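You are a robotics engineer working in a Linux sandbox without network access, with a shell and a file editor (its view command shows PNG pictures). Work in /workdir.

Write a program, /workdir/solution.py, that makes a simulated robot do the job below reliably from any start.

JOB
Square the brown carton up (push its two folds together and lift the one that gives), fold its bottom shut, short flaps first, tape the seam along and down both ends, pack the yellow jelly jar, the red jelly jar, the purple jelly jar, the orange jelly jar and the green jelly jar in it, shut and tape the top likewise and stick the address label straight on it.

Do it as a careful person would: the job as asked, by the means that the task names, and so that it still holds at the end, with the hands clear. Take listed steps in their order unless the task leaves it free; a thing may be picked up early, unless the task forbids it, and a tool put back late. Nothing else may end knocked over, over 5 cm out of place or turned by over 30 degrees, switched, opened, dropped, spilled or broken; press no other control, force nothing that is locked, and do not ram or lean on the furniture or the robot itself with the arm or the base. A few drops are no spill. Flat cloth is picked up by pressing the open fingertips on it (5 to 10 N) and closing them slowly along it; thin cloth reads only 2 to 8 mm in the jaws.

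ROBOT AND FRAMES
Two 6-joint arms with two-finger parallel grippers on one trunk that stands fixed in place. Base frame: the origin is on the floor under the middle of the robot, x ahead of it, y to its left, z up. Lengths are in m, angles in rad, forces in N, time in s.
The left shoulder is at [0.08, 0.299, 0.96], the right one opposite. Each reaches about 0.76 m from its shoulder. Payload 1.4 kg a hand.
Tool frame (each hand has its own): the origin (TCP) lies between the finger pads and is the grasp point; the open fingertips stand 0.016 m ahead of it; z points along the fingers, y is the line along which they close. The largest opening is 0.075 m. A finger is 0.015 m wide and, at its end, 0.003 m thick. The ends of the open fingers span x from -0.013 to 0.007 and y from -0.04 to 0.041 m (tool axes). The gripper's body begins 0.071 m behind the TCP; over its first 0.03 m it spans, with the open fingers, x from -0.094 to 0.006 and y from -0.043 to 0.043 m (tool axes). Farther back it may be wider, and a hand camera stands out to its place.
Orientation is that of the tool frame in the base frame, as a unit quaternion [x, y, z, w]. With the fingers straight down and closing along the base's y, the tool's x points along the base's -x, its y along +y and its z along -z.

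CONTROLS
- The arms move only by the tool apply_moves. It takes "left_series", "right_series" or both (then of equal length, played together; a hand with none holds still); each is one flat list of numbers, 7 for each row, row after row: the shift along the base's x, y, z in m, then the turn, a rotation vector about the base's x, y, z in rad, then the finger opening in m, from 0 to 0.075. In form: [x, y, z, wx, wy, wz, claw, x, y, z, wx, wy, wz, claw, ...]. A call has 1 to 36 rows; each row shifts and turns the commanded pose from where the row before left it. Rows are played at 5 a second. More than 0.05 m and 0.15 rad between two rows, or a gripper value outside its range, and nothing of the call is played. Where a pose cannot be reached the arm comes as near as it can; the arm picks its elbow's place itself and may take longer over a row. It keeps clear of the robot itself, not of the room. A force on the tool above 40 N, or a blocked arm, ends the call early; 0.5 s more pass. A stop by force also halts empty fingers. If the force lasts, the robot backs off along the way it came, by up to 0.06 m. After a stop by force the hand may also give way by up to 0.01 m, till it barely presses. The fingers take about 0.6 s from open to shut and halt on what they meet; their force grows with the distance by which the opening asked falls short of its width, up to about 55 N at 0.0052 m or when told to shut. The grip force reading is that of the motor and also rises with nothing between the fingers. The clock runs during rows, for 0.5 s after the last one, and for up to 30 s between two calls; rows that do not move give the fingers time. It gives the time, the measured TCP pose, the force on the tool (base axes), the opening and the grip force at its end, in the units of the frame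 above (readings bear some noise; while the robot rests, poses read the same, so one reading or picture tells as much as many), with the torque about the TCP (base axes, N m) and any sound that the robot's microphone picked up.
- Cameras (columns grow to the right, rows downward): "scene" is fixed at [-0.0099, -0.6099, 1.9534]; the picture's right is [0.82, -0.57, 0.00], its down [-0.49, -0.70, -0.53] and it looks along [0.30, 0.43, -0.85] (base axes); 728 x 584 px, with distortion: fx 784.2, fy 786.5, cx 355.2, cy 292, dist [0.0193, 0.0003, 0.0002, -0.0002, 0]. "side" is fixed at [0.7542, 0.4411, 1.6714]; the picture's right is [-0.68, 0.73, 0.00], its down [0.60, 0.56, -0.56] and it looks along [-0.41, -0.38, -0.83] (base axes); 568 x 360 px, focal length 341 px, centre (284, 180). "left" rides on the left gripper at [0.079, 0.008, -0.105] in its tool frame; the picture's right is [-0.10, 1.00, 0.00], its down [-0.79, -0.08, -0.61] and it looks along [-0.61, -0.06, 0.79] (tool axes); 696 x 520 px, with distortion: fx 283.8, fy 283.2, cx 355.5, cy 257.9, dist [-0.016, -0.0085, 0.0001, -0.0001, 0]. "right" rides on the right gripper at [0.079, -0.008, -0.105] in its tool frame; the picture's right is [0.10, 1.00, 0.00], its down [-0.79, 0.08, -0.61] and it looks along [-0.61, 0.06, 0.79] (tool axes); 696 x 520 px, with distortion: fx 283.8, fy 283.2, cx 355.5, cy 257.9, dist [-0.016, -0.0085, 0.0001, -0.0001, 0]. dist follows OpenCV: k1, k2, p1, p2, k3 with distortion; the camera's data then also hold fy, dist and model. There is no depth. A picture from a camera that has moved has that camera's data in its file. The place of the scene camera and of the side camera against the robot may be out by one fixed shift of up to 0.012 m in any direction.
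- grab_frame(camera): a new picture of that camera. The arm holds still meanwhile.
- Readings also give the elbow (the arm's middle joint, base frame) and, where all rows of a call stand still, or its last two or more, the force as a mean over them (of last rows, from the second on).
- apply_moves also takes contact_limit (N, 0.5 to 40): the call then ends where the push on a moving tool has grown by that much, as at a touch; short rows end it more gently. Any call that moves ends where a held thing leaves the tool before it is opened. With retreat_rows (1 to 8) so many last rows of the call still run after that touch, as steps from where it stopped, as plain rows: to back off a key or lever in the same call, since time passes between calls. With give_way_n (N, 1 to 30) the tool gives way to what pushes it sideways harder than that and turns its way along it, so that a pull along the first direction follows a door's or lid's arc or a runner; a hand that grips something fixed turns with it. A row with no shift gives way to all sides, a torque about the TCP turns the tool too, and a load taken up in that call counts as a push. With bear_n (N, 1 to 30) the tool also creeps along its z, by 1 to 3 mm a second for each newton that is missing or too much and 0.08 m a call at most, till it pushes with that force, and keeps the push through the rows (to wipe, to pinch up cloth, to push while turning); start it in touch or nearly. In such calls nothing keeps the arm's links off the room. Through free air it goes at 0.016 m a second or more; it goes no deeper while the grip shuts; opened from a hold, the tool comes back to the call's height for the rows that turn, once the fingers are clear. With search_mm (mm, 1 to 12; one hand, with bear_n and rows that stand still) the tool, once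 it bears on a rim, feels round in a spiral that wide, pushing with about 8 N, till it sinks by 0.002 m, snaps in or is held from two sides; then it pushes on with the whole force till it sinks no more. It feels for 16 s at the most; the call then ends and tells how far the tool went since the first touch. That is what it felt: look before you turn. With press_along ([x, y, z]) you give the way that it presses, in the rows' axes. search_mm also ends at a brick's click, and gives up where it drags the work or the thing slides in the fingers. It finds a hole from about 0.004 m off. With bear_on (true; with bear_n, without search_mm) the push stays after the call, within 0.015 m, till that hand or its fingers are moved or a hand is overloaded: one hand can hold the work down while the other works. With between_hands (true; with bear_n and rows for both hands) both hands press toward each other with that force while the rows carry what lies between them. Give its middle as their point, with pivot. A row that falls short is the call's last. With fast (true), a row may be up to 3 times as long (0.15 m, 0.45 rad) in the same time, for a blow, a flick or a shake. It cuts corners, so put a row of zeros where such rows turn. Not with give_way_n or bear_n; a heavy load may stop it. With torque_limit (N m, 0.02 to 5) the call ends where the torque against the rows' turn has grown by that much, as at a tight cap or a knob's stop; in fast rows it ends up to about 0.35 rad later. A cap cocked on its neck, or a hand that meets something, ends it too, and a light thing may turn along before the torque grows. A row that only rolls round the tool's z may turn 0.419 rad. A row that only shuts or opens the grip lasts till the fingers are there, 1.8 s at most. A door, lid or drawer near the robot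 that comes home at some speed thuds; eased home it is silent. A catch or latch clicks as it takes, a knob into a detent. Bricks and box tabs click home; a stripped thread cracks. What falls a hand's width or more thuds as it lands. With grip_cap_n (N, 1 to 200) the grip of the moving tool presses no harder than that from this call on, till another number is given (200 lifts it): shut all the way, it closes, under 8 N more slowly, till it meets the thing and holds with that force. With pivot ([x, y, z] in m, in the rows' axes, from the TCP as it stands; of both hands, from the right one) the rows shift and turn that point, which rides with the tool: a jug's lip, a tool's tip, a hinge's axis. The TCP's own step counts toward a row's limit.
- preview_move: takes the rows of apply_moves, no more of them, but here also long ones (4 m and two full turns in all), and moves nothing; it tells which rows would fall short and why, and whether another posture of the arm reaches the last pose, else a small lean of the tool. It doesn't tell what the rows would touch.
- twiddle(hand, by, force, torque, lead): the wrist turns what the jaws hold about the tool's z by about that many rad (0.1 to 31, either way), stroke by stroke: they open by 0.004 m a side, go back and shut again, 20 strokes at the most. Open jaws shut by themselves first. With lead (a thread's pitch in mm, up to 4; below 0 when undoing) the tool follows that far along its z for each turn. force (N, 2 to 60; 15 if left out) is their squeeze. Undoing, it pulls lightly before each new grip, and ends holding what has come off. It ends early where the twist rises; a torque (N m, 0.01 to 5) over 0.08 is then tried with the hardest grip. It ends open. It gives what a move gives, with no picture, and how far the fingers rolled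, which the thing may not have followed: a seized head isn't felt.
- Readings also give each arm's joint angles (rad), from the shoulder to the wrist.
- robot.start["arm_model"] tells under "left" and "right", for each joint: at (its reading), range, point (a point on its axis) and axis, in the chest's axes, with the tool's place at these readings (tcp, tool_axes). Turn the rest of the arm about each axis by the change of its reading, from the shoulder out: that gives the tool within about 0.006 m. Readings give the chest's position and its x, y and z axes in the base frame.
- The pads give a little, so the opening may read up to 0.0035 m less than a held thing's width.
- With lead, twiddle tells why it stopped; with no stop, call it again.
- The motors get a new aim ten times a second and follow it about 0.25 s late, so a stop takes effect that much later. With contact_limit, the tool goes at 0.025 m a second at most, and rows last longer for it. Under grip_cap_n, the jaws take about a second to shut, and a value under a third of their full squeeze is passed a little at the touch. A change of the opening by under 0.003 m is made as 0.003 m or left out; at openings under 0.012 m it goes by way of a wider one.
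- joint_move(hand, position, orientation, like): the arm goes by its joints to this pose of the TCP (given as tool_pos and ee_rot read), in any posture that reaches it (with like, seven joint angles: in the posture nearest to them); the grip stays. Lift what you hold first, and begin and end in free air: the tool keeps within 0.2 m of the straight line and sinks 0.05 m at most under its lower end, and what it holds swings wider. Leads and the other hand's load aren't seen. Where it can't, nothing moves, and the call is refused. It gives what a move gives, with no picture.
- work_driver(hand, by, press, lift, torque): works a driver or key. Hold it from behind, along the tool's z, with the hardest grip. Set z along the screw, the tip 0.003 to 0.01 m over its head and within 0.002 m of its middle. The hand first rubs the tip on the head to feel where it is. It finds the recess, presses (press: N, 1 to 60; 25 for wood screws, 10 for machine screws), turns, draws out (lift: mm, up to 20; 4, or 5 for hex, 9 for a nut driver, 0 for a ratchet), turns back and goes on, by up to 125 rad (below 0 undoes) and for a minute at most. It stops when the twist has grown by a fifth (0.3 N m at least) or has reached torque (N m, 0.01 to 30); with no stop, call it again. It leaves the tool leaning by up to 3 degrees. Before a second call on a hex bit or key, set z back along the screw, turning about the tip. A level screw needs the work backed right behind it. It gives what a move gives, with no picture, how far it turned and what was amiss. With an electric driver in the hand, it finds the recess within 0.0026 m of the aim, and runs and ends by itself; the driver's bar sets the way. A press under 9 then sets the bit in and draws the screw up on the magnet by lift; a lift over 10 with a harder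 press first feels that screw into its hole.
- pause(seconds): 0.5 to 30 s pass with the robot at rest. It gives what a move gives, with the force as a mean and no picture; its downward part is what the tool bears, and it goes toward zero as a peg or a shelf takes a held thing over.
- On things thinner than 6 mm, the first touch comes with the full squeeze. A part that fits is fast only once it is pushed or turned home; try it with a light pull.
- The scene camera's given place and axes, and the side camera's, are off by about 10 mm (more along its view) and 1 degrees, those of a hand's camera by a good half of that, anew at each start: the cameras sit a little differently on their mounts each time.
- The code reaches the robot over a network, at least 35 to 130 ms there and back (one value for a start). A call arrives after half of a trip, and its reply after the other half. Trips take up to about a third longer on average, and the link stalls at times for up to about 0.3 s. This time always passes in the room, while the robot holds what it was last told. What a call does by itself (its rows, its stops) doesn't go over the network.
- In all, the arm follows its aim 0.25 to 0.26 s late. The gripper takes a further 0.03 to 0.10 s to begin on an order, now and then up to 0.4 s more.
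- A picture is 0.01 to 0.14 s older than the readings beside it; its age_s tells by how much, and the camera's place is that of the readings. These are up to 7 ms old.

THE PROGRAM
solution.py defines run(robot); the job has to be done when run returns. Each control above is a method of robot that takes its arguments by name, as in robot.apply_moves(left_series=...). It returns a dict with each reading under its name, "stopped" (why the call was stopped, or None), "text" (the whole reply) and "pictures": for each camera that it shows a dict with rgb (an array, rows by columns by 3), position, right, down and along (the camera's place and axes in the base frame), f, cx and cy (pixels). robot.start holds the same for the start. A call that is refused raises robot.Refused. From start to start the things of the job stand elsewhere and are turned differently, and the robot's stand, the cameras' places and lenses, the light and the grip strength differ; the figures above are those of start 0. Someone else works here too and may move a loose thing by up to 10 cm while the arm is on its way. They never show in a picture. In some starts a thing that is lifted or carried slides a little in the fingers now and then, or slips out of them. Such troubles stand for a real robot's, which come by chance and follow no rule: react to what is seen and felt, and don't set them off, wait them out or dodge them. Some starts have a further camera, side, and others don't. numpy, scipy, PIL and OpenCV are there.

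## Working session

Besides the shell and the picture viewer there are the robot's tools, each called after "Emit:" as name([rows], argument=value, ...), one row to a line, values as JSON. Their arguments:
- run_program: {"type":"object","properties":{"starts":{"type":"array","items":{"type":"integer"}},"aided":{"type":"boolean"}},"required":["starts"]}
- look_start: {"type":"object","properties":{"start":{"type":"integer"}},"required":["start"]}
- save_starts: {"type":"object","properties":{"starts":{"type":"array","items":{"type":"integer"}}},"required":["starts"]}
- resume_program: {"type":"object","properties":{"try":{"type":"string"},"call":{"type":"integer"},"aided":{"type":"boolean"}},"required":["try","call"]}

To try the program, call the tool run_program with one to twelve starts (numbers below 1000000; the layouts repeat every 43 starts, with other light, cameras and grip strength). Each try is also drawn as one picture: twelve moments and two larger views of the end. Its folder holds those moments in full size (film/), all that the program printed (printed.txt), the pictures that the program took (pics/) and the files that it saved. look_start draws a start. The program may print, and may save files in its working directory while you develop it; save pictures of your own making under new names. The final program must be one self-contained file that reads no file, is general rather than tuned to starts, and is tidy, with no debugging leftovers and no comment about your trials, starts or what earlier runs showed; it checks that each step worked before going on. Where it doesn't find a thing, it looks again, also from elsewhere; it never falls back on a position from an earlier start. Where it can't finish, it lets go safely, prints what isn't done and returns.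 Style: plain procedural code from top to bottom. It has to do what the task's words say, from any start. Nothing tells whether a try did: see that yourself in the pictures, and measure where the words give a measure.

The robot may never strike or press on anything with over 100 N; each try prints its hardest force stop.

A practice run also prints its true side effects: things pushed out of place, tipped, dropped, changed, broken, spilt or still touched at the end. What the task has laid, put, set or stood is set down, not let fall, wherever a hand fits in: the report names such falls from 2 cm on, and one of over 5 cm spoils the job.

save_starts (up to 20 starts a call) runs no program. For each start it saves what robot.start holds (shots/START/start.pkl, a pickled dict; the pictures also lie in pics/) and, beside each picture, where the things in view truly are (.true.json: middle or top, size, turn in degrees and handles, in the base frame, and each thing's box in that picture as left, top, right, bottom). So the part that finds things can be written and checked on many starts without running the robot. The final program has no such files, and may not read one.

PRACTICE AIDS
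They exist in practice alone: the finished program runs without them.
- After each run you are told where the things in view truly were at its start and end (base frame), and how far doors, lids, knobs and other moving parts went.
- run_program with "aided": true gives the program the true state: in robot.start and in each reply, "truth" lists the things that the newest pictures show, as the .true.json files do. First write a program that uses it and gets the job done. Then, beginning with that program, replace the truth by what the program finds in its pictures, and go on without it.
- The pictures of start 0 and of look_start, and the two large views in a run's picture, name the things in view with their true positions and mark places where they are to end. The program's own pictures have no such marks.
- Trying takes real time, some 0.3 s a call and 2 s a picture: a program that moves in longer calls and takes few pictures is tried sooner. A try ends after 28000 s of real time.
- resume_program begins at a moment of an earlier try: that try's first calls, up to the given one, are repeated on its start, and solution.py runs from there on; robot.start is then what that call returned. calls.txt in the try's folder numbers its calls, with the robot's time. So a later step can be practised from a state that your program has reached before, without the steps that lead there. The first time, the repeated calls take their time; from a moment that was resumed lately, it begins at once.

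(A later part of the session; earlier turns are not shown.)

Emit:
run_program(starts=[130,158,152,163,138,133,134,135,136,137,140,141], aided=true)

```text
start 130: the program ran to its end; ended at 1318 s after 919 calls; force stops 0; side effects: pc jar was dropped, not set down; jelly jar was let fall 24 cm into its place; picture: runs/134_start130/film.png
truly, at the start (base frame, m): brown carton middle [0.484, -0.119, 0.742], turned -62.0 degrees; jelly jar middle [0.536, 0.262, 0.772], turned -148.0 degrees; brown carton inside top [0.444, -0.14, 0.818], turned -62.0 degrees; jelly jar middle [0.624, 0.28, 0.772], turned -137.0 degrees; jelly jar middle [0.449, 0.091, 0.772], turned -89.0 degrees; jelly jar middle [0.407, -0.589, 0.772], turned -6.0 degrees; jelly jar middle [0.506, -0.574, 0.772], turned -143.0 degrees; address label middle [0.638, 0.14, 0.815], turned -79.0 degrees; brown carton back bottom flap middle [0.475, -0.293, 0.751], turned to 0.0 degrees (shut 90.0, open 0.0); brown carton right bottom flap middle [0.495, -0.323, 0.744], turned to -0.0 degrees (shut 90.0, open 0.0); gift tag box middle [0.62, 0.385, 0.755], turned -82.0 degrees; red tape gun middle [0.559, -0.433, 0.769], turned 10.0 degrees; brown carton front bottom flap middle [0.405, -0.161, 0.742], turned to 0.0 degrees (shut 90.0, open 0.0)
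truly, at the end (base frame, m): brown carton middle [0.501, -0.017, 0.792], turned -119.0 degrees; jelly jar middle [0.46, 0.092, 0.78], turned 76.0 degrees; brown carton inside top [0.433, 0.02, 0.748], turned -119.0 degrees; jelly jar middle [0.385, -0.044, 0.78], turned -75.0 degrees; jelly jar middle [0.422, 0.03, 0.776], turned -88.0 degrees; jelly jar middle [0.452, -0.034, 0.78], turned 134.0 degrees; jelly jar middle [0.655, -0.077, 0.765], turned 108.0 degrees; address label middle [0.638, 0.14, 0.815], turned -79.0 degrees; brown carton right top flap middle [0.379, -0.078, 0.877], turned to 1.2 degrees (shut 90.0, open 0.0); brown carton back top flap middle [0.364, 0.055, 0.881], turned to 0.1 degrees (shut 90.0, open 0.0); brown carton left top flap middle [0.487, 0.118, 0.877], turned to -1.2 degrees (shut 90.0, open 0.0); brown carton right wall middle [0.378, -0.079, 0.792], turned to 88.6 degrees (shut 90.0, open 0.0); brown carton back wall middle [0.364, 0.055, 0.792], turned to 91.4 degrees (shut 90.0, open 0.0); brown carton left wall middle [0.486, 0.117, 0.792], turned to 88.6 degrees (shut 90.0, open 0.0); brown carton front top flap middle [0.5, -0.017, 0.881], turned to 0.4 degrees (shut 90.0, open 0.0); brown carton right bottom flap middle [0.396, -0.045, 0.746], turned to 89.9 degrees (shut 90.0, open 0.0)
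truly, parts that move: brown carton back bottom flap turns from 90 (shut) to 0 (open) degrees: 0 at the start, -12.5 to 90.3 on the way, 90 at the end; brown carton right bottom flap turns from 90 (shut) to 0 (open) degrees: -0 at the start, -0.1 to 109.2 on the way, 89.9 at the end; brown carton front bottom flap turns from 90 (shut) to 0 (open) degrees: 0 at the start, -9.5 to 90.3 on the way, 90.2 at the end; brown carton left bottom flap turns from 90 (shut) to 0 (open) degrees: 0 at the start, 0 to 106.1 on the way, 89.9 at the end; brown carton back wall turns from 90 (shut) to 0 (open) degrees: 178 at the start, 68 to 178 on the way, 91.4 at the end; brown carton left wall turns from 90 (shut) to 0 (open) degrees: 2 at the start, 2 to 112 on the way, 88.6 at the end; brown carton back top flap turns from 90 (shut) to 0 (open) degrees: 0 at the start, -0.5 to 1 on the way, 0.1 at the end; brown carton left top flap turns from 90 (shut) to 0 (open) degrees: 0 at the start, -1.3 to 0 on the way, -1.2 at the end
pack jar: a move was stopped (stopped in row 5 (left hand): the held thing left the tool; the commanded pose is now the measured one)
pack jar: a move was stopped (stopped in row 17 (right hand): the held thing left the tool; the commanded pose is now the measured one)
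pack jar: the green jar is not to be seen
pack jar: the green jar is not to be seen
pack jar: the green jar is not to be seen
pack jar: the green jar is not to be seen
pack jar: the green jar is not to be seen
pack jar: the green jar is not to be seen

start 158: the program ran to its end; ended at 1428 s after 973 calls; force stops 0; side effects: none; picture: runs/134_start158/film.png
truly, at the start (base frame, m): brown carton middle [0.531, -0.134, 0.742], turned -101.0 degrees; jelly jar middle [0.426, 0.252, 0.772], turned -111.0 degrees; brown carton inside top [0.487, -0.125, 0.818], turned -101.0 degrees; jelly jar middle [0.39, 0.053, 0.772], turned -41.0 degrees; jelly jar middle [0.397, 0.387, 0.772], turned 24.0 degrees; jelly jar middle [0.411, -0.617, 0.772], turned -58.0 degrees; jelly jar middle [0.526, -0.633, 0.772], turned -31.0 degrees; address label middle [0.562, 0.119, 0.815], turned -66.0 degrees; brown carton back bottom flap middle [0.415, -0.264, 0.751], turned to 0.0 degrees (shut 90.0, open 0.0); gift tag box middle [0.62, 0.385, 0.755], turned -82.0 degrees; brown carton right wall middle [0.496, -0.315, 0.744], turned to 2.0 degrees (shut 90.0, open 0.0); brown carton back wall middle [0.502, -0.281, 0.751], turned to 178.0 degrees (shut 90.0, open 0.0); red tape gun middle [0.588, -0.478, 0.769], turned -10.0 degrees
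truly, at the end (base frame, m): brown carton middle [0.521, -0.202, 0.792], turned -160.0 degrees; jelly jar middle [0.556, -0.092, 0.78], turned 136.0 degrees; brown carton inside top [0.495, -0.13, 0.748], turned -160.0 degrees; jelly jar middle [0.414, -0.145, 0.78], turned 31.0 degrees; jelly jar middle [0.49, -0.116, 0.776], turned -150.0 degrees; jelly jar middle [0.472, -0.184, 0.779], turned 10.0 degrees; jelly jar middle [0.546, -0.158, 0.779], turned 7.0 degrees; address label middle [0.478, -0.113, 0.846], turned -76.0 degrees; brown carton right top flap middle [0.423, -0.155, 0.839], turned to 89.9 degrees (shut 90.0, open 0.0); brown carton right wall middle [0.387, -0.169, 0.792], turned to 88.1 degrees (shut 90.0, open 0.0); brown carton front top flap middle [0.508, -0.166, 0.843], turned to 89.8 degrees (shut 90.0, open 0.0); brown carton back top flap middle [0.477, -0.095, 0.843], turned to 90.2 degrees (shut 90.0, open 0.0); brown carton back wall middle [0.464, -0.06, 0.792], turned to 91.9 degrees (shut 90.0, open 0.0); brown carton front bottom flap middle [0.508, -0.166, 0.742], turned to 90.0 degrees (shut 90.0, open 0.0); brown carton left top flap middle [0.562, -0.106, 0.839], turned to 89.9 degrees (shut 90.0, open 0.0); brown carton back bottom flap middle [0.477, -0.095, 0.742], turned to 90.0 degrees (shut 90.0, open 0.0)
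truly, parts that move: brown carton back bottom flap turns from 90 (shut) to 0 (open) degrees: 0 at the start, -12.7 to 90.3 on the way, 90 at the end; brown carton right wall turns from 90 (shut) to 0 (open) degrees: 2 at the start, 2 to 92.6 on the way, 88.1 at the end; brown carton back wall turns from 90 (shut) to 0 (open) degrees: 178 at the start, 70.5 to 178 on the way, 91.9 at the end; brown carton back top flap turns from 90 (shut) to 0 (open) degrees: 0 at the start, -7.7 to 90.3 on the way, 90.2 at the end; brown carton front bottom flap turns from 90 (shut) to 0 (open) degrees: 0 at the start, -9.7 to 90.3 on the way, 90 at the end; brown carton left bottom flap turns from 90 (shut) to 0 (open) degrees: 0 at the start, 0 to 104.9 on the way, 89.7 at the end; brown carton right bottom flap turns from 90 (shut) to 0 (open) degrees: -0 at the start, -0.1 to 106.6 on the way, 89.7 at the end; brown carton left wall turns from 90 (shut) to 0 (open) degrees: 2 at the start, 2 to 109.5 on the way, 88.1 at the end

start 152: the program ran to its end; ended at 1493 s after 949 calls; force stops 0; side effects: none; picture: runs/134_start152/film.png
truly, at the start (base frame, m): brown carton middle [0.405, 0.157, 0.742], turned -70.0 degrees; jelly jar middle [0.577, 0.444, 0.772], turned -117.0 degrees; brown carton inside top [0.363, 0.141, 0.818], turned -70.0 degrees; jelly jar middle [0.491, 0.373, 0.772], turned -78.0 degrees; jelly jar middle [0.473, 0.448, 0.772], turned -176.0 degrees; jelly jar middle [0.392, -0.538, 0.772], turned -51.0 degrees; jelly jar middle [0.462, -0.402, 0.772], turned -53.0 degrees; address label middle [0.586, 0.25, 0.815], turned -95.0 degrees; red tape gun middle [0.501, -0.274, 0.769], turned -5.0 degrees; parcel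 twine middle [0.61, -0.49, 0.778], turned -90.0 degrees; gift tag box middle [0.57, 0.535, 0.755], turned -82.0 degrees; brown carton left bottom flap middle [0.313, 0.16, 0.748], turned to 0.0 degrees (shut 90.0, open 0.0); brown carton left wall middle [0.393, 0.19, 0.748], turned to 2.0 degrees (shut 90.0, open 0.0); brown carton right bottom flap middle [0.389, -0.046, 0.744], turned to -0.0 degrees (shut 90.0, open 0.0)
truly, at the end (base frame, m): brown carton middle [0.503, -0.117, 0.792], turned -160.0 degrees; jelly jar middle [0.537, -0.006, 0.78], turned -41.0 degrees; brown carton inside top [0.477, -0.045, 0.748], turned -160.0 degrees; jelly jar middle [0.402, -0.058, 0.78], turned -87.0 degrees; jelly jar middle [0.473, -0.03, 0.776], turned 9.0 degrees; jelly jar middle [0.451, -0.099, 0.78], turned 83.0 degrees; jelly jar middle [0.516, -0.076, 0.779], turned 50.0 degrees; address label middle [0.462, -0.023, 0.846], turned -71.0 degrees; brown carton right top flap middle [0.405, -0.069, 0.839], turned to 89.9 degrees (shut 90.0, open 0.0); brown carton right wall middle [0.37, -0.083, 0.792], turned to 88.2 degrees (shut 90.0, open 0.0); brown carton front top flap middle [0.49, -0.081, 0.843], turned to 90.2 degrees (shut 90.0, open 0.0); red tape gun middle [0.503, -0.274, 0.769], turned -5.0 degrees; brown carton back wall middle [0.447, 0.026, 0.792], turned to 91.8 degrees (shut 90.0, open 0.0); brown carton back top flap middle [0.46, -0.01, 0.843], turned to 90.2 degrees (shut 90.0, open 0.0); label feeder middle [0.612, 0.248, 0.777], turned -95.0 degrees; brown carton left top flap middle [0.545, -0.022, 0.839], turned to 89.9 degrees (shut 90.0, open 0.0)
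truly, parts that move: brown carton left bottom flap turns from 90 (shut) to 0 (open) degrees: 0 at the start, 0 to 95.4 on the way, 89.7 at the end; brown carton left wall turns from 90 (shut) to 0 (open) degrees: 2 at the start, 2 to 106.8 on the way, 88.2 at the end; brown carton right bottom flap turns from 90 (shut) to 0 (open) degrees: -0 at the start, -1.4 to 99.1 on the way, 89.7 at the end; brown carton left top flap turns from 90 (shut) to 0 (open) degrees: 0 at the start, -0.7 to 103.7 on the way, 89.9 at the end; brown carton front bottom flap turns from 90 (shut) to 0 (open) degrees: 0 at the start, -10.7 to 90.3 on the way, 90 at the end; brown carton front top flap turns from 90 (shut) to 0 (open) degrees: 0 at the start, -22 to 90.3 on the way, 90.2 at the end; brown carton back bottom flap turns from 90 (shut) to 0 (open) degrees: 0 at the start, -19.8 to 90.3 on the way, 90 at the end; brown carton back wall turns from 90 (shut) to 0 (open) degrees: 178 at the start, 73.2 to 178 on the way, 91.8 at the end
shut and tape: a move was stopped (stopped in row 5 (right hand): the held thing left the tool; the commanded pose is now the measured one)

start 163: the program ran to its end; ended at 1280 s after 871 calls; force stops 0; side effects: none; picture: runs/134_start163/film.png
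truly, at the start (base frame, m): brown carton middle [0.4, 0.048, 0.743], turned -109.0 degrees; jelly jar middle [0.625, 0.21, 0.772], turned -7.0 degrees; brown carton inside top [0.357, 0.062, 0.82], turned -109.0 degrees; jelly jar middle [0.356, 0.357, 0.772], turned 75.0 degrees; jelly jar middle [0.371, 0.535, 0.772], turned 155.0 degrees; jelly jar middle [0.406, -0.455, 0.772], turned -54.0 degrees; jelly jar middle [0.4, -0.371, 0.772], turned -110.0 degrees; address label middle [0.58, 0.36, 0.815], turned -96.0 degrees; red tape gun middle [0.485, -0.212, 0.769], turned 11.0 degrees; brown carton right top flap middle [0.421, -0.155, 0.745], turned to 0.3 degrees (shut 90.0, open 0.0); brown carton right wall middle [0.341, -0.127, 0.744], turned to 2.0 degrees (shut 90.0, open 0.0); parcel twine middle [0.61, -0.44, 0.778], turned -90.0 degrees; brown carton right bottom flap middle [0.26, -0.1, 0.744], turned to -0.0 degrees (shut 90.0, open 0.0); brown carton back top flap middle [0.436, -0.123, 0.751], turned to 0.2 degrees (shut 90.0, open 0.0); brown carton back wall middle [0.352, -0.094, 0.751], turned to 178.0 degrees (shut 90.0, open 0.0); gift tag box middle [0.57, 0.585, 0.755], turned -82.0 degrees
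truly, at the end (base frame, m): brown carton middle [0.507, -0.104, 0.792], turned -158.0 degrees; jelly jar middle [0.543, 0.008, 0.78], turned 99.0 degrees; brown carton inside top [0.479, -0.033, 0.748], turned -158.0 degrees; jelly jar middle [0.401, -0.05, 0.78], turned 84.0 degrees; jelly jar middle [0.472, -0.018, 0.776], turned -40.0 degrees; jelly jar middle [0.458, -0.086, 0.779], turned 74.0 degrees; jelly jar middle [0.532, -0.059, 0.779], turned 14.0 degrees; address label middle [0.467, -0.008, 0.845], turned -68.0 degrees; brown carton right top flap middle [0.409, -0.061, 0.839], turned to 89.9 degrees (shut 90.0, open 0.0); brown carton right wall middle [0.374, -0.075, 0.792], turned to 88.8 degrees (shut 90.0, open 0.0); red tape gun middle [0.485, -0.21, 0.769], turned 9.0 degrees; brown carton front top flap middle [0.493, -0.069, 0.843], turned to 90.0 degrees (shut 90.0, open 0.0); brown carton back wall middle [0.447, 0.037, 0.792], turned to 91.2 degrees (shut 90.0, open 0.0); brown carton back top flap middle [0.462, 0.002, 0.843], turned to 90.2 degrees (shut 90.0, open 0.0); brown carton front bottom flap middle [0.493, -0.069, 0.742], turned to 90.0 degrees (shut 90.0, open 0.0); label feeder middle [0.606, 0.357, 0.777], turned -96.0 degrees
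truly, parts that move: brown carton right top flap turns from 90 (shut) to 0 (open) degrees: 0.3 at the start, 0.3 to 109.7 on the way, 89.9 at the end; brown carton right wall turns from 90 (shut) to 0 (open) degrees: 2 at the start, 2 to 91 on the way, 88.8 at the end; brown carton right bottom flap turns from 90 (shut) to 0 (open) degrees: -0 at the start, -1.6 to 104.7 on the way, 89.7 at the end; brown carton back top flap turns from 90 (shut) to 0 (open) degrees: 0.2 at the start, -5.8 to 90.3 on the way, 90.2 at the end; brown carton back wall turns from 90 (shut) to 0 (open) degrees: 178 at the start, 70.8 to 178 on the way, 91.2 at the end; brown carton left bottom flap turns from 90 (shut) to 0 (open) degrees: 0 at the start, 0 to 100.8 on the way, 89.7 at the end; brown carton left wall turns from 90 (shut) to 0 (open) degrees: 2 at the start, 2 to 109.2 on the way, 88.8 at the end; brown carton left top flap turns from 90 (shut) to 0 (open) degrees: 0 at the start, -1.3 to 106.8 on the way, 89.9 at the end

start 138: the program ran to its end; ended at 1399 s after 903 calls; force stops 0; side effects: none; picture: runs/134_start138/film.png
truly, at the start (base frame, m): brown carton middle [0.514, 0.071, 0.742], turned -89.0 degrees; jelly jar middle [0.685, 0.17, 0.772], turned -162.0 degrees; brown carton inside top [0.469, 0.07, 0.818], turned -89.0 degrees; jelly jar middle [0.431, 0.469, 0.772], turned 148.0 degrees; jelly jar middle [0.516, 0.43, 0.772], turned -135.0 degrees; jelly jar middle [0.407, -0.455, 0.772], turned -170.0 degrees; jelly jar middle [0.484, -0.506, 0.772], turned -65.0 degrees; address label middle [0.509, 0.27, 0.815], turned -99.0 degrees; brown carton left bottom flap middle [0.428, 0.105, 0.748], turned to 0.0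 degrees (shut 90.0, open 0.0); label feeder middle [0.535, 0.266, 0.777], turned -99.0 degrees; brown carton front bottom flap middle [0.425, 0.07, 0.742], turned to 0.0 degrees (shut 90.0, open 0.0); brown carton left wall middle [0.513, 0.106, 0.748], turned to 2.0 degrees (shut 90.0, open 0.0); red tape gun middle [0.546, -0.297, 0.769], turned 11.0 degrees; brown carton left top flap middle [0.598, 0.106, 0.748], turned to 0.0 degrees (shut 90.0, open 0.0); brown carton back bottom flap middle [0.426, -0.08, 0.751], turned to 0.0 degrees (shut 90.0, open 0.0); brown carton front top flap middle [0.602, 0.071, 0.742], turned to 0.0 degrees (shut 90.0, open 0.0)
truly, at the end (base frame, m): brown carton middle [0.521, -0.135, 0.792], turned -160.0 degrees; jelly jar middle [0.563, -0.024, 0.78], turned -51.0 degrees; brown carton inside top [0.495, -0.063, 0.748], turned -160.0 degrees; jelly jar middle [0.421, -0.076, 0.78], turned 123.0 degrees; jelly jar middle [0.49, -0.046, 0.776], turned -10.0 degrees; jelly jar middle [0.482, -0.114, 0.779], turned -46.0 degrees; jelly jar middle [0.546, -0.088, 0.779], turned -37.0 degrees; address label middle [0.485, -0.04, 0.845], turned -70.0 degrees; brown carton right top flap middle [0.424, -0.088, 0.839], turned to 89.9 degrees (shut 90.0, open 0.0); brown carton right wall middle [0.389, -0.101, 0.792], turned to 89.3 degrees (shut 90.0, open 0.0); brown carton front top flap middle [0.508, -0.099, 0.843], turned to 90.2 degrees (shut 90.0, open 0.0); label feeder middle [0.535, 0.266, 0.777], turned -99.0 degrees; brown carton back top flap middle [0.48, -0.027, 0.843], turned to 90.2 degrees (shut 90.0, open 0.0); red tape gun middle [0.548, -0.297, 0.769], turned 10.0 degrees; brown carton back wall middle [0.466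, 0.009, 0.792], turned to 90.7 degrees (shut 90.0, open 0.0); brown carton front bottom flap middle [0.508, -0.099, 0.742], turned to 90.0 degrees (shut 90.0, open 0.0)
truly, parts that move: brown carton left bottom flap turns from 90 (shut) to 0 (open) degrees: 0 at the start, -0.1 to 99.1 on the way, 89.7 at the end; brown carton front bottom flap turns from 90 (shut) to 0 (open) degrees: 0 at the start, -10.1 to 90.3 on the way, 90 at the end; brown carton left wall turns from 90 (shut) to 0 (open) degrees: 2 at the start, 2 to 110.8 on the way, 89.3 at the end; brown carton left top flap turns from 90 (shut) to 0 (open) degrees: 0 at the start, -0.4 to 107.7 on the way, 89.9 at the end; brown carton back bottom flap turns from 90 (shut) to 0 (open) degrees: 0 at the start, -12 to 90.3 on the way, 90 at the end; brown carton front top flap turns from 90 (shut) to 0 (open) degrees: 0 at the start, -12.3 to 90.3 on the way, 90.2 at the end; brown carton right bottom flap turns from 90 (shut) to 0 (open) degrees: -0 at the start, -1.6 to 105.2 on the way, 89.7 at the end; brown carton right wall turns from 90 (shut) to 0 (open) degrees: 2 at the start, 2 to 94 on the way, 89.3 at the end
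pack jar: a move was stopped (stopped in row 5 (right hand): the held thing left the tool; the commanded pose is now the measured one)

start 133: the program ran to its end; ended at 1318 s after 833 calls; force stops 0; side effects: none; picture: runs/134_start133/film.png
truly, at the start (base frame, m): brown carton middle [0.416, 0.067, 0.742], turned -65.0 degrees; jelly jar middle [0.46, 0.36, 0.772], turned 28.0 degrees; brown carton inside top [0.376, 0.047, 0.818], turned -65.0 degrees; jelly jar middle [0.375, 0.329, 0.772], turned -161.0 degrees; jelly jar middle [0.466, 0.452, 0.772], turned -132.0 degrees; jelly jar middle [0.463, -0.444, 0.772], turned 30.0 degrees; jelly jar middle [0.35, -0.408, 0.772], turned 159.0 degrees; address label middle [0.58, 0.339, 0.815], turned -92.0 degrees; parcel twine middle [0.61, -0.44, 0.778], turned -90.0 degrees; red tape gun middle [0.536, -0.251, 0.769], turned 9.0 degrees; brown carton right bottom flap middle [0.418, -0.137, 0.744], turned to -0.0 degrees (shut 90.0, open 0.0); brown carton back bottom flap middle [0.4, -0.107, 0.751], turned to 0.0 degrees (shut 90.0, open 0.0); gift tag box middle [0.57, 0.585, 0.755], turned -82.0 degrees
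truly, at the end (base frame, m): brown carton middle [0.505, -0.111, 0.792], turned -159.0 degrees; jelly jar middle [0.539, 0.0, 0.78], turned 132.0 degrees; brown carton inside top [0.477, -0.039, 0.748], turned -159.0 degrees; jelly jar middle [0.403, -0.055, 0.78], turned -146.0 degrees; jelly jar middle [0.469, -0.025, 0.776], turned 49.0 degrees; jelly jar middle [0.455, -0.093, 0.779], turned 110.0 degrees; jelly jar middle [0.526, -0.065, 0.779], turned -70.0 degrees; address label middle [0.462, -0.017, 0.845], turned -69.0 degrees; brown carton right top flap middle [0.406, -0.066, 0.839], turned to 89.9 degrees (shut 90.0, open 0.0); brown carton right wall middle [0.371, -0.08, 0.792], turned to 88.2 degrees (shut 90.0, open 0.0); brown carton front top flap middle [0.491, -0.075, 0.843], turned to 90.0 degrees (shut 90.0, open 0.0); brown carton back wall middle [0.445, 0.031, 0.792], turned to 91.8 degrees (shut 90.0, open 0.0); brown carton back top flap middle [0.459, -0.005, 0.843], turned to 90.2 degrees (shut 90.0, open 0.0); red tape gun middle [0.534, -0.252, 0.769], turned 10.0 degrees; label feeder middle [0.606, 0.338, 0.777], turned -92.0 degrees; brown carton front bottom flap middle [0.491, -0.075, 0.742], turned to 90.0 degrees (shut 90.0, open 0.0)
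truly, parts that move: brown carton right bottom flap turns from 90 (shut) to 0 (open) degrees: -0 at the start, -1.6 to 101.7 on the way, 89.7 at the end; brown carton back bottom flap turns from 90 (shut) to 0 (open) degrees: 0 at the start, -10.9 to 90.3 on the way, 90 at the end; brown carton left wall turns from 90 (shut) to 0 (open) degrees: 2 at the start, 2 to 111.5 on the way, 88.2 at the end; brown carton left top flap turns from 90 (shut) to 0 (open) degrees: 0 at the start, -0.8 to 105.7 on the way, 89.9 at the end; brown carton front top flap turns from 90 (shut) to 0 (open) degrees: 0 at the start, -22 to 90.3 on the way, 90 at the end; brown carton right wall turns from 90 (shut) to 0 (open) degrees: 2 at the start, 2 to 93.8 on the way, 88.2 at the end; brown carton back wall turns from 90 (shut) to 0 (open) degrees: 178 at the start, 68.5 to 178 on the way, 91.8 at the end; brown carton left bottom flap turns from 90 (shut) to 0 (open) degrees: 0 at the start, 0 to 105.7 on the way, 89.7 at the end

start 134: the program ran to its end; ended at 1306 s after 855 calls; force stops 0; side effects: none; picture: runs/134_start134/film.png
truly, at the start (base frame, m): brown carton middle [0.475, 0.031, 0.743], turned -111.0 degrees; jelly jar middle [0.492, 0.316, 0.772], turned 178.0 degrees; brown carton inside top [0.433, 0.047, 0.82], turned -111.0 degrees; jelly jar middle [0.385, 0.391, 0.772], turned -88.0 degrees; jelly jar middle [0.496, 0.416, 0.772], turned -75.0 degrees; jelly jar middle [0.439, -0.452, 0.772], turned 23.0 degrees; jelly jar middle [0.527, -0.472, 0.772], turned 128.0 degrees; address label middle [0.641, 0.354, 0.815], turned -88.0 degrees; brown carton left bottom flap middle [0.408, 0.094, 0.75], turned to 0.0 degrees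 (shut 90.0, open 0.0); brown carton front bottom flap middle [0.392, 0.063, 0.743], turned to 0.0 degrees (shut 90.0, open 0.0); brown carton left wall middle [0.488, 0.064, 0.75], turned to 2.0 degrees (shut 90.0, open 0.0); brown carton left top flap middle [0.567, 0.034, 0.75], turned to 0.0 degrees (shut 90.0, open 0.0); brown carton front top flap middle [0.558, 0.0, 0.743], turned to 0.0 degrees (shut 90.0, open 0.0); brown carton back bottom flap middle [0.339, -0.078, 0.751], turned to 0.0 degrees (shut 90.0, open 0.0); brown carton right wall middle [0.41, -0.142, 0.744], turned to 2.0 degrees (shut 90.0, open 0.0); label feeder middle [0.667, 0.355, 0.777], turned -88.0 degrees
truly, at the end (base frame, m): brown carton middle [0.515, -0.103, 0.792], turned -162.0 degrees; jelly jar middle [0.553, 0.008, 0.78], turned 75.0 degrees; jelly jar middle [0.412, -0.041, 0.78], turned -85.0 degrees; jelly jar middle [0.484, -0.016, 0.776], turned 110.0 degrees; jelly jar middle [0.464, -0.085, 0.78], turned 144.0 degrees; jelly jar middle [0.531, -0.064, 0.779], turned -179.0 degrees; address label middle [0.485, -0.003, 0.845], turned -72.0 degrees; brown carton right top flap middle [0.418, -0.053, 0.839], turned to 89.9 degrees (shut 90.0, open 0.0); brown carton right wall middle [0.382, -0.066, 0.792], turned to 88.3 degrees (shut 90.0, open 0.0); brown carton front top flap middle [0.503, -0.067, 0.843], turned to 89.9 degrees (shut 90.0, open 0.0); brown carton back top flap middle [0.474, 0.005, 0.843], turned to 90.2 degrees (shut 90.0, open 0.0); brown carton back wall middle [0.462, 0.041, 0.792], turned to 91.7 degrees (shut 90.0, open 0.0); red tape gun middle [0.554, -0.224, 0.769], turned 17.0 degrees; brown carton left top flap middle [0.559, -0.009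, 0.839], turned to 89.9 degrees (shut 90.0, open 0.0); brown carton back bottom flap middle [0.474, 0.005, 0.742], turned to 90.0 degrees (shut 90.0, open 0.0)
truly, parts that move: brown carton left bottom flap turns from 90 (shut) to 0 (open) degrees: 0 at the start, 0 to 101.5 on the way, 89.7 at the end; brown carton front bottom flap turns from 90 (shut) to 0 (open) degrees: 0 at the start, -10 to 90.3 on the way, 90 at the end; brown carton left wall turns from 90 (shut) to 0 (open) degrees: 2 at the start, 2 to 107.7 on the way, 88.3 at the end; brown carton left top flap turns from 90 (shut) to 0 (open) degrees: 0 at the start, -1.3 to 104.3 on the way, 89.9 at the end; brown carton front top flap turns from 90 (shut) to 0 (open) degrees: 0 at the start, -12.5 to 90.3 on the way, 89.9 at the end; brown carton back bottom flap turns from 90 (shut) to 0 (open) degrees: 0 at the start, -12.9 to 90.3 on the way, 90 at the end; brown carton right wall turns from 90 (shut) to 0 (open) degrees: 2 at the start, 2 to 89.5 on the way, 88.3 at the end; brown carton right bottom flap turns from 90 (shut) to 0 (open) degrees: -0 at the start, -1.2 to 100.5 on the way, 89.7 at the end

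start 135: the program ran to its end; ended at 1342 s after 855 calls; force stops 0; side effects: none; picture: runs/134_start135/film.png
truly, at the start (base frame, m): brown carton middle [0.495, 0.135, 0.742], turned -90.0 degrees; jelly jar middle [0.404, 0.309, 0.772], turned -67.0 degrees; brown carton inside top [0.45, 0.135, 0.818], turned -90.0 degrees; jelly jar middle [0.388, 0.486, 0.772], turned -109.0 degrees; jelly jar middle [0.435, 0.399, 0.772], turned 92.0 degrees; jelly jar middle [0.544, -0.376, 0.772], turned -138.0 degrees; jelly jar middle [0.374, -0.433, 0.772], turned 126.0 degrees; address label middle [0.59, 0.355, 0.815], turned -90.0 degrees; red tape gun middle [0.539, -0.253, 0.769], turned 5.0 degrees; parcel twine middle [0.66, -0.44, 0.778], turned -90.0 degrees; brown carton right bottom flap middle [0.41, -0.05, 0.744], turned to -0.0 degrees (shut 90.0, open 0.0)
truly, at the end (base frame, m): brown carton middle [0.524, -0.103, 0.792], turned -157.0 degrees; jelly jar middle [0.555, 0.01, 0.78], turned 114.0 degrees; jelly jar middle [0.414, -0.054, 0.78], turned -111.0 degrees; jelly jar middle [0.488, -0.018, 0.776], turned -80.0 degrees; jelly jar middle [0.485, -0.082, 0.779], turned -101.0 degrees; jelly jar middle [0.548, -0.057, 0.779], turned -95.0 degrees; address label middle [0.482, -0.007, 0.845], turned -69.0 degrees; brown carton right top flap middle [0.425, -0.061, 0.839], turned to 89.9 degrees (shut 90.0, open 0.0); brown carton right wall middle [0.39, -0.077, 0.792], turned to 88.5 degrees (shut 90.0, open 0.0); brown carton front top flap middle [0.51, -0.068, 0.843], turned to 89.8 degrees (shut 90.0, open 0.0); brown carton back wall middle [0.462, 0.037, 0.792], turned to 91.5 degrees (shut 90.0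, open 0.0); red tape gun middle [0.543, -0.253, 0.769], turned 5.0 degrees; brown carton back top flap middle [0.476, 0.002, 0.843], turned to 90.2 degrees (shut 90.0, open 0.0); label feeder middle [0.616, 0.355, 0.777], turned -90.0 degrees; brown carton left top flap middle [0.561, -0.006, 0.839], turned to 89.9 degrees (shut 90.0, open 0.0)
truly, parts that move: brown carton right bottom flap turns from 90 (shut) to 0 (open) degrees: -0 at the start, -0.6 to 102.7 on the way, 89.7 at the end; brown carton left bottom flap turns from 90 (shut) to 0 (open) degrees: 0 at the start, 0 to 98.9 on the way, 89.7 at the end; brown carton front bottom flap turns from 90 (shut) to 0 (open) degrees: 0 at the start, -9.9 to 90.3 on the way, 90 at the end; brown carton left wall turns from 90 (shut) to 0 (open) degrees: 2 at the start, 2 to 109.9 on the way, 88.5 at the end; brown carton left top flap turns from 90 (shut) to 0 (open) degrees: 0 at the start, -0.7 to 102.9 on the way, 89.9 at the end; brown carton front top flap turns from 90 (shut) to 0 (open) degrees: 0 at the start, -13.2 to 90.3 on the way, 89.8 at the end; brown carton back bottom flap turns from 90 (shut) to 0 (open) degrees: 0 at the start, -13 to 90.3 on the way, 90 at the end; brown carton right wall turns from 90 (shut) to 0 (open) degrees: 2 at the start, 2 to 94.3 on the way, 88.5 at the end

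start 136: the program ran to its end; ended at 2334 s after 1593 calls; force stops 0; side effects: none; picture: runs/134_start136/film.png
truly, at the start (base frame, m): brown carton middle [0.455, 0.071, 0.742], turned -74.0 degrees; jelly jar middle [0.406, 0.324, 0.772], turned -109.0 degrees; brown carton inside top [0.412, 0.059, 0.818], turned -74.0 degrees; jelly jar middle [0.512, 0.311, 0.772], turned -89.0 degrees; jelly jar middle [0.464, 0.475, 0.772], turned 110.0 degrees; jelly jar middle [0.479, -0.423, 0.772], turned 3.0 degrees; jelly jar middle [0.572, -0.377, 0.772], turned 57.0 degrees; address label middle [0.607, 0.332, 0.815], turned -79.0 degrees; brown carton back bottom flap middle [0.41, -0.098, 0.751], turned to 0.0 degrees (shut 90.0, open 0.0); brown carton front bottom flap middle [0.37, 0.047, 0.742], turned to 0.0 degrees (shut 90.0, open 0.0); brown carton left bottom flap middle [0.364, 0.081, 0.748], turned to 0.0 degrees (shut 90.0, open 0.0); brown carton back wall middle [0.496, -0.074, 0.751], turned to 178.0 degrees (shut 90.0, open 0.0); brown carton left wall middle [0.446, 0.104, 0.748], turned to 2.0 degrees (shut 90.0, open 0.0); brown carton back top flap middle [0.581, -0.049, 0.751], turned to 0.0 degrees (shut 90.0, open 0.0); brown carton front top flap middle [0.541, 0.095, 0.742], turned to 0.0 degrees (shut 90.0, open 0.0); brown carton left top flap middle [0.527, 0.128, 0.748], turned to 0.0 degrees (shut 90.0, open 0.0)
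truly, at the end (base frame, m): brown carton middle [0.513, -0.112, 0.792], turned -160.0 degrees; brown carton inside top [0.486, -0.04, 0.748], turned -160.0 degrees; jelly jar middle [0.407, -0.06, 0.78], turned 25.0 degrees; jelly jar middle [0.48, -0.028, 0.776], turned -72.0 degrees; jelly jar middle [0.538, -0.067, 0.779], turned 68.0 degrees; address label middle [0.472, -0.018, 0.846], turned -70.0 degrees; brown carton right top flap middle [0.415, -0.065, 0.839], turned to 89.9 degrees (shut 90.0, open 0.0); brown carton right wall middle [0.379, -0.08, 0.792], turned to 88.0 degrees (shut 90.0, open 0.0); brown carton front top flap middle [0.5, -0.076, 0.843], turned to 89.5 degrees (shut 90.0, open 0.0); brown carton back wall middle [0.455, 0.03, 0.792], turned to 92.0 degrees (shut 90.0, open 0.0); brown carton back top flap middle [0.468, -0.005, 0.843], turned to 90.2 degrees (shut 90.0, open 0.0); red tape gun middle [0.538, -0.241, 0.769], turned 3.0 degrees; brown carton front bottom flap middle [0.5, -0.076, 0.742], turned to 90.0 degrees (shut 90.0, open 0.0); label feeder middle [0.632, 0.337, 0.777], turned -79.0 degrees; brown carton back bottom flap middle [0.468, -0.005, 0.742], turned to 90.0 degrees (shut 90.0, open 0.0); brown carton left top flap middle [0.553, -0.016, 0.839], turned to 89.9 degrees (shut 90.0, open 0.0)
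truly, parts that move: brown carton back bottom flap turns from 90 (shut) to 0 (open) degrees: 0 at the start, -12 to 90.3 on the way, 90 at the end; brown carton front bottom flap turns from 90 (shut) to 0 (open) degrees: 0 at the start, -10.1 to 90.3 on the way, 90 at the end; brown carton left bottom flap turns from 90 (shut) to 0 (open) degrees: 0 at the start, 0 to 100.5 on the way, 89.7 at the end; brown carton back wall turns from 90 (shut) to 0 (open) degrees: 178 at the start, 69 to 178 on the way, 92 at the end; brown carton left wall turns from 90 (shut) to 0 (open) degrees: 2 at the start, 2 to 111 on the way, 88 at the end; brown carton back top flap turns from 90 (shut) to 0 (open) degrees: 0 at the start, -7.9 to 90.3 on the way, 90.2 at the end; brown carton front top flap turns from 90 (shut) to 0 (open) degrees: 0 at the start, -13.5 to 90.3 on the way, 89.5 at the end; brown carton left top flap turns from 90 (shut) to 0 (open) degrees: 0 at the start, -0.7 to 107.2 on the way, 89.9 at the end
shut and tape: the tape was not laid in one piece
shut and tape: the tape was not laid in one piece
shut and tape: the tape was not laid in one piece
shut and tape: the tape was not laid in one piece
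shut and tape: the tape was not laid in one piece
shut and tape: the tape was not laid in one piece
shut and tape: the tape was not laid in one piece

start 137: the program ran to its end; ended at 1318 s after 856 calls; force stops 0; side effects: none; picture: runs/134_start137/film.png
truly, at the start (base frame, m): brown carton middle [0.495, 0.035, 0.742], turned -90.0 degrees; jelly jar middle [0.493, 0.191, 0.772], turned -1.0 degrees; brown carton inside top [0.45, 0.035, 0.818], turned -90.0 degrees; jelly jar middle [0.366, 0.319, 0.772], turned 104.0 degrees; jelly jar middle [0.477, 0.387, 0.772], turned -10.0 degrees; jelly jar middle [0.358, -0.485, 0.772], turned -152.0 degrees; jelly jar middle [0.504, -0.492, 0.772], turned -132.0 degrees; address label middle [0.59, 0.255, 0.815], turned -90.0 degrees; red tape gun middle [0.539, -0.353, 0.769], turned 5.0 degrees; brown carton right bottom flap middle [0.41, -0.15, 0.744], turned to -0.0 degrees (shut 90.0, open 0.0); brown carton back bottom flap middle [0.406, -0.115, 0.751], turned to 0.0 degrees (shut 90.0, open 0.0); gift tag box middle [0.62, 0.485, 0.755], turned -82.0 degrees; parcel twine middle [0.66, -0.54, 0.778], turned -90.0 degrees; brown carton back wall middle [0.495, -0.115, 0.751], turned to 178.0 degrees (shut 90.0, open 0.0)
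truly, at the end (base frame, m): brown carton middle [0.546, -0.117, 0.792], turned -157.0 degrees; jelly jar middle [0.579, -0.006, 0.78], turned -122.0 degrees; brown carton inside top [0.516, -0.046, 0.748], turned -157.0 degrees; jelly jar middle [0.51, -0.032, 0.776], turned 175.0 degrees; jelly jar middle [0.495, -0.101, 0.78], turned -14.0 degrees; jelly jar middle [0.568, -0.071, 0.779], turned -69.0 degrees; address label middle [0.504, -0.024, 0.845], turned -67.0 degrees; brown carton right top flap middle [0.446, -0.075, 0.839], turned to 89.9 degrees (shut 90.0, open 0.0); brown carton right wall middle [0.411, -0.091, 0.792], turned to 88.8 degrees (shut 90.0, open 0.0); brown carton front top flap middle [0.531, -0.082, 0.843], turned to 90.0 degrees (shut 90.0, open 0.0); red tape gun middle [0.538, -0.354, 0.769], turned 5.0 degrees; brown carton back top flap middle [0.498, -0.012, 0.843], turned to 90.2 degrees (shut 90.0, open 0.0); brown carton back wall middle [0.483, 0.023, 0.792], turned to 91.2 degrees (shut 90.0, open 0.0); brown carton front bottom flap middle [0.531, -0.082, 0.742], turned to 90.0 degrees (shut 90.0, open 0.0); label feeder middle [0.616, 0.255, 0.777], turned -90.0 degrees; brown carton left top flap middle [0.582, -0.018, 0.839], turned to 89.9 degrees (shut 90.0, open 0.0)
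truly, parts that move: brown carton right bottom flap turns from 90 (shut) to 0 (open) degrees: -0 at the start, -0 to 100.1 on the way, 89.7 at the end; brown carton back bottom flap turns from 90 (shut) to 0 (open) degrees: 0 at the start, -12.4 to 90.3 on the way, 90 at the end; brown carton back wall turns from 90 (shut) to 0 (open) degrees: 178 at the start, 72 to 178 on the way, 91.2 at the end; brown carton left bottom flap turns from 90 (shut) to 0 (open) degrees: 0 at the start, 0 to 99 on the way, 89.7 at the end; brown carton right wall turns from 90 (shut) to 0 (open) degrees: 2 at the start, 2 to 94.1 on the way, 88.8 at the end; brown carton right top flap turns from 90 (shut) to 0 (open) degrees: -0 at the start, -0 to 109.7 on the way, 89.9 at the end; brown carton back top flap turns from 90 (shut) to 0 (open) degrees: 0 at the start, -6.7 to 90.3 on the way, 90.2 at the end; brown carton front bottom flap turns from 90 (shut) to 0 (open) degrees: 0 at the start, -8.3 to 90.3 on the way, 90 at the end
pack jar: the left hand has no hold of the jar

start 140: the program ran to its end; ended at 1983 s after 1385 calls; force stops 0; side effects: none; picture: runs/134_start140/film.png
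truly, at the start (base frame, m): brown carton middle [0.451, -0.089, 0.742], turned -65.0 degrees; jelly jar middle [0.49, 0.249, 0.772], turned 179.0 degrees; brown carton inside top [0.411, -0.108, 0.819], turned -65.0 degrees; jelly jar middle [0.51, 0.164, 0.772], turned 16.0 degrees; jelly jar middle [0.524, 0.399, 0.772], turned -92.0 degrees; jelly jar middle [0.424, -0.572, 0.772], turned 8.0 degrees; jelly jar middle [0.514, -0.588, 0.772], turned -95.0 degrees; address label middle [0.639, 0.22, 0.815], turned -62.0 degrees; brown carton right bottom flap middle [0.452, -0.293, 0.744], turned to -0.0 degrees (shut 90.0, open 0.0); brown carton back bottom flap middle [0.433, -0.262, 0.751], turned to 0.1 degrees (shut 90.0, open 0.0); gift tag box middle [0.62, 0.435, 0.755], turned -82.0 degrees; red tape gun middle [0.573, -0.367, 0.769], turned -6.0 degrees; brown carton back wall middle [0.514, -0.225, 0.751], turned to 178.0 degrees (shut 90.0, open 0.0); brown carton front bottom flap middle [0.371, -0.126, 0.742], turned to 0.0 degrees (shut 90.0, open 0.0)
truly, at the end (base frame, m): brown carton middle [0.508, -0.015, 0.792], turned -119.0 degrees; jelly jar middle [0.463, 0.093, 0.78], turned 168.0 degrees; brown carton inside top [0.441, 0.022, 0.748], turned -119.0 degrees; jelly jar middle [0.428, 0.028, 0.776], turned 97.0 degrees; jelly jar middle [0.464, -0.021, 0.779], turned -114.0 degrees; jelly jar middle [0.499, 0.037, 0.78], turned -19.0 degrees; address label middle [0.639, 0.22, 0.815], turned -62.0 degrees; brown carton back top flap middle [0.406, 0.038, 0.843], turned to 90.3 degrees (shut 90.0, open 0.0); brown carton left top flap middle [0.476, 0.085, 0.839], turned to 90.0 degrees (shut 90.0, open 0.0); brown carton back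 wall middle [0.372, 0.057, 0.792], turned to 91.3 degrees (shut 90.0, open 0.0); brown carton right wall middle [0.386, -0.077, 0.792], turned to 88.7 degrees (shut 90.0, open 0.0); brown carton right top flap middle [0.404, -0.043, 0.839], turned to 90.0 degrees (shut 90.0, open 0.0); brown carton left wall middle [0.494, 0.119, 0.792], turned to 88.7 degrees (shut 90.0, open 0.0); brown carton front top flap middle [0.475, 0.004, 0.844], turned to 89.2 degrees (shut 90.0, open 0.0); brown carton left bottom flap middle [0.476, 0.085, 0.745], turned to 89.7 degrees (shut 90.0, open 0.0); brown carton back bottom flap middle [0.406, 0.038, 0.742], turned to 90.0 degrees (shut 90.0, open 0.0)
truly, parts that move: brown carton right bottom flap turns from 90 (shut) to 0 (open) degrees: -0 at the start, -1.4 to 102.8 on the way, 89.7 at the end; brown carton back bottom flap turns from 90 (shut) to 0 (open) degrees: 0.1 at the start, -11.9 to 90.3 on the way, 90 at the end; brown carton back wall turns from 90 (shut) to 0 (open) degrees: 178 at the start, 68.6 to 178 on the way, 91.3 at the end; brown carton front bottom flap turns from 90 (shut) to 0 (open) degrees: 0 at the start, -9.1 to 90.3 on the way, 90 at the end; brown carton left bottom flap turns from 90 (shut) to 0 (open) degrees: 0 at the start, 0 to 103.9 on the way, 89.7 at the end; brown carton right top flap turns from 90 (shut) to 0 (open) degrees: -0 at the start, -0 to 108.7 on the way, 90 at the end; brown carton back top flap turns from 90 (shut) to 0 (open) degrees: 0 at the start, -7.3 to 90.3 on the way, 90.3 at the end; brown carton left wall turns from 90 (shut) to 0 (open) degrees: 2 at the start, 2 to 111.4 on the way, 88.7 at the end
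shut and tape: the tape was not laid in one piece
shut and tape: the tape was not laid in one piece
shut and tape: the tape was not laid in one piece
shut and tape: the tape was not laid in one piece
shut and tape: the tape was not laid in one piece
shut and tape: the tape was not laid in one piece
shut and tape: the tape was not laid in one piece

start 141: the program ran to its end; ended at 1214 s after 878 calls; force stops 0; side effects: none; picture: runs/134_start141/film.png
truly, at the start (base frame, m): brown carton middle [0.43, 0.078, 0.742], turned -85.0 degrees; jelly jar middle [0.421, 0.277, 0.772], turned 39.0 degrees; brown carton inside top [0.385, 0.073, 0.818], turned -85.0 degrees; jelly jar middle [0.329, 0.382, 0.772], turned 164.0 degrees; jelly jar middle [0.443, 0.386, 0.772], turned 77.0 degrees; jelly jar middle [0.521, -0.428, 0.772], turned 117.0 degrees; jelly jar middle [0.368, -0.501, 0.772], turned 4.0 degrees; address label middle [0.579, 0.319, 0.815], turned -110.0 degrees; red tape gun middle [0.464, -0.248, 0.769], turned 6.0 degrees; parcel twine middle [0.61, -0.49, 0.778], turned -90.0 degrees; brown carton right bottom flap middle [0.363, -0.115, 0.744], turned to -0.0 degrees (shut 90.0, open 0.0); brown carton back bottom flap middle [0.356, -0.08, 0.751], turned to 0.0 degrees (shut 90.0, open 0.0); gift tag box middle [0.57, 0.535, 0.755], turned -82.0 degrees; brown carton right wall middle [0.447, -0.107, 0.744], turned to 2.0 degrees (shut 90.0, open 0.0); brown carton back wall middle [0.444, -0.071, 0.751], turned to 178.0 degrees (shut 90.0, open 0.0)
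truly, at the end (base frame, m): brown carton middle [0.361, 0.076, 0.866], turned -115.0 degrees; jelly jar middle [0.397, 0.315, 0.773], turned 66.0 degrees; brown carton inside top [0.431, 0.044, 0.911], turned -115.0 degrees; jelly jar middle [0.329, 0.382, 0.772], turned 164.0 degrees; jelly jar middle [0.443, 0.386, 0.772], turned 77.0 degrees; jelly jar middle [0.521, -0.428, 0.772], turned 117.0 degrees; jelly jar middle [0.368, -0.501, 0.772], turned 4.0 degrees; address label middle [0.579, 0.319, 0.815], turned -110.0 degrees; brown carton front bottom flap middle [0.396, 0.06, 0.917], turned to 90.3 degrees (shut 90.0, open 0.0); brown carton left bottom flap middle [0.459, 0.108, 0.913], turned to 90.0 degrees (shut 90.0, open 0.0); brown carton right wall middle [0.382, -0.06, 0.866], turned to 87.4 degrees (shut 90.0, open 0.0); brown carton left wall middle [0.477, 0.142, 0.866], turned to 87.4 degrees (shut 90.0, open 0.0); brown carton right bottom flap middle [0.399, -0.027, 0.913], turned to 90.0 degrees (shut 90.0, open 0.0); red tape gun middle [0.468, -0.247, 0.769], turned 5.0 degrees; brown carton front top flap middle [0.361, 0.076, 0.778], turned to 0.1 degrees (shut 90.0, open 0.0); brown carton right top flap middle [0.382, -0.06, 0.782], turned to 1.1 degrees (shut 90.0, open 0.0)
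truly, parts that move: brown carton right bottom flap turns from 90 (shut) to 0 (open) degrees: -0 at the start, -1.6 to 105.4 on the way, 90 at the end; brown carton back bottom flap turns from 90 (shut) to 0 (open) degrees: 0 at the start, -13.8 to 90.3 on the way, 89.6 at the end; brown carton right wall turns from 90 (shut) to 0 (open) degrees: 2 at the start, 2 to 89.4 on the way, 87.4 at the end; brown carton back wall turns from 90 (shut) to 0 (open) degrees: 178 at the start, 71.3 to 178 on the way, 92.6 at the end; brown carton left bottom flap turns from 90 (shut) to 0 (open) degrees: 0 at the start, 0 to 99.9 on the way, 90 at the end; brown carton left wall turns from 90 (shut) to 0 (open) degrees: 2 at the start, 2 to 108.7 on the way, 87.4 at the end; brown carton left top flap turns from 90 (shut) to 0 (open) degrees: 0 at the start, -1.3 to 0 on the way, -1.1 at the end; brown carton front bottom flap turns from 90 (shut) to 0 (open) degrees: 0 at the start, -9.9 to 90.3 on the way, 90.3 at the end
shut and tape: the tape was not laid in one piece
shut and tape: the tape was not laid in one piece
shut and tape: the tape was not laid in one piece
shut and tape: the tape was not laid in one piece
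shut and tape: the tape was not laid in one piece
shut and tape: the tape was not laid in one piece
shut and tape: the tape was not laid in one piece
```

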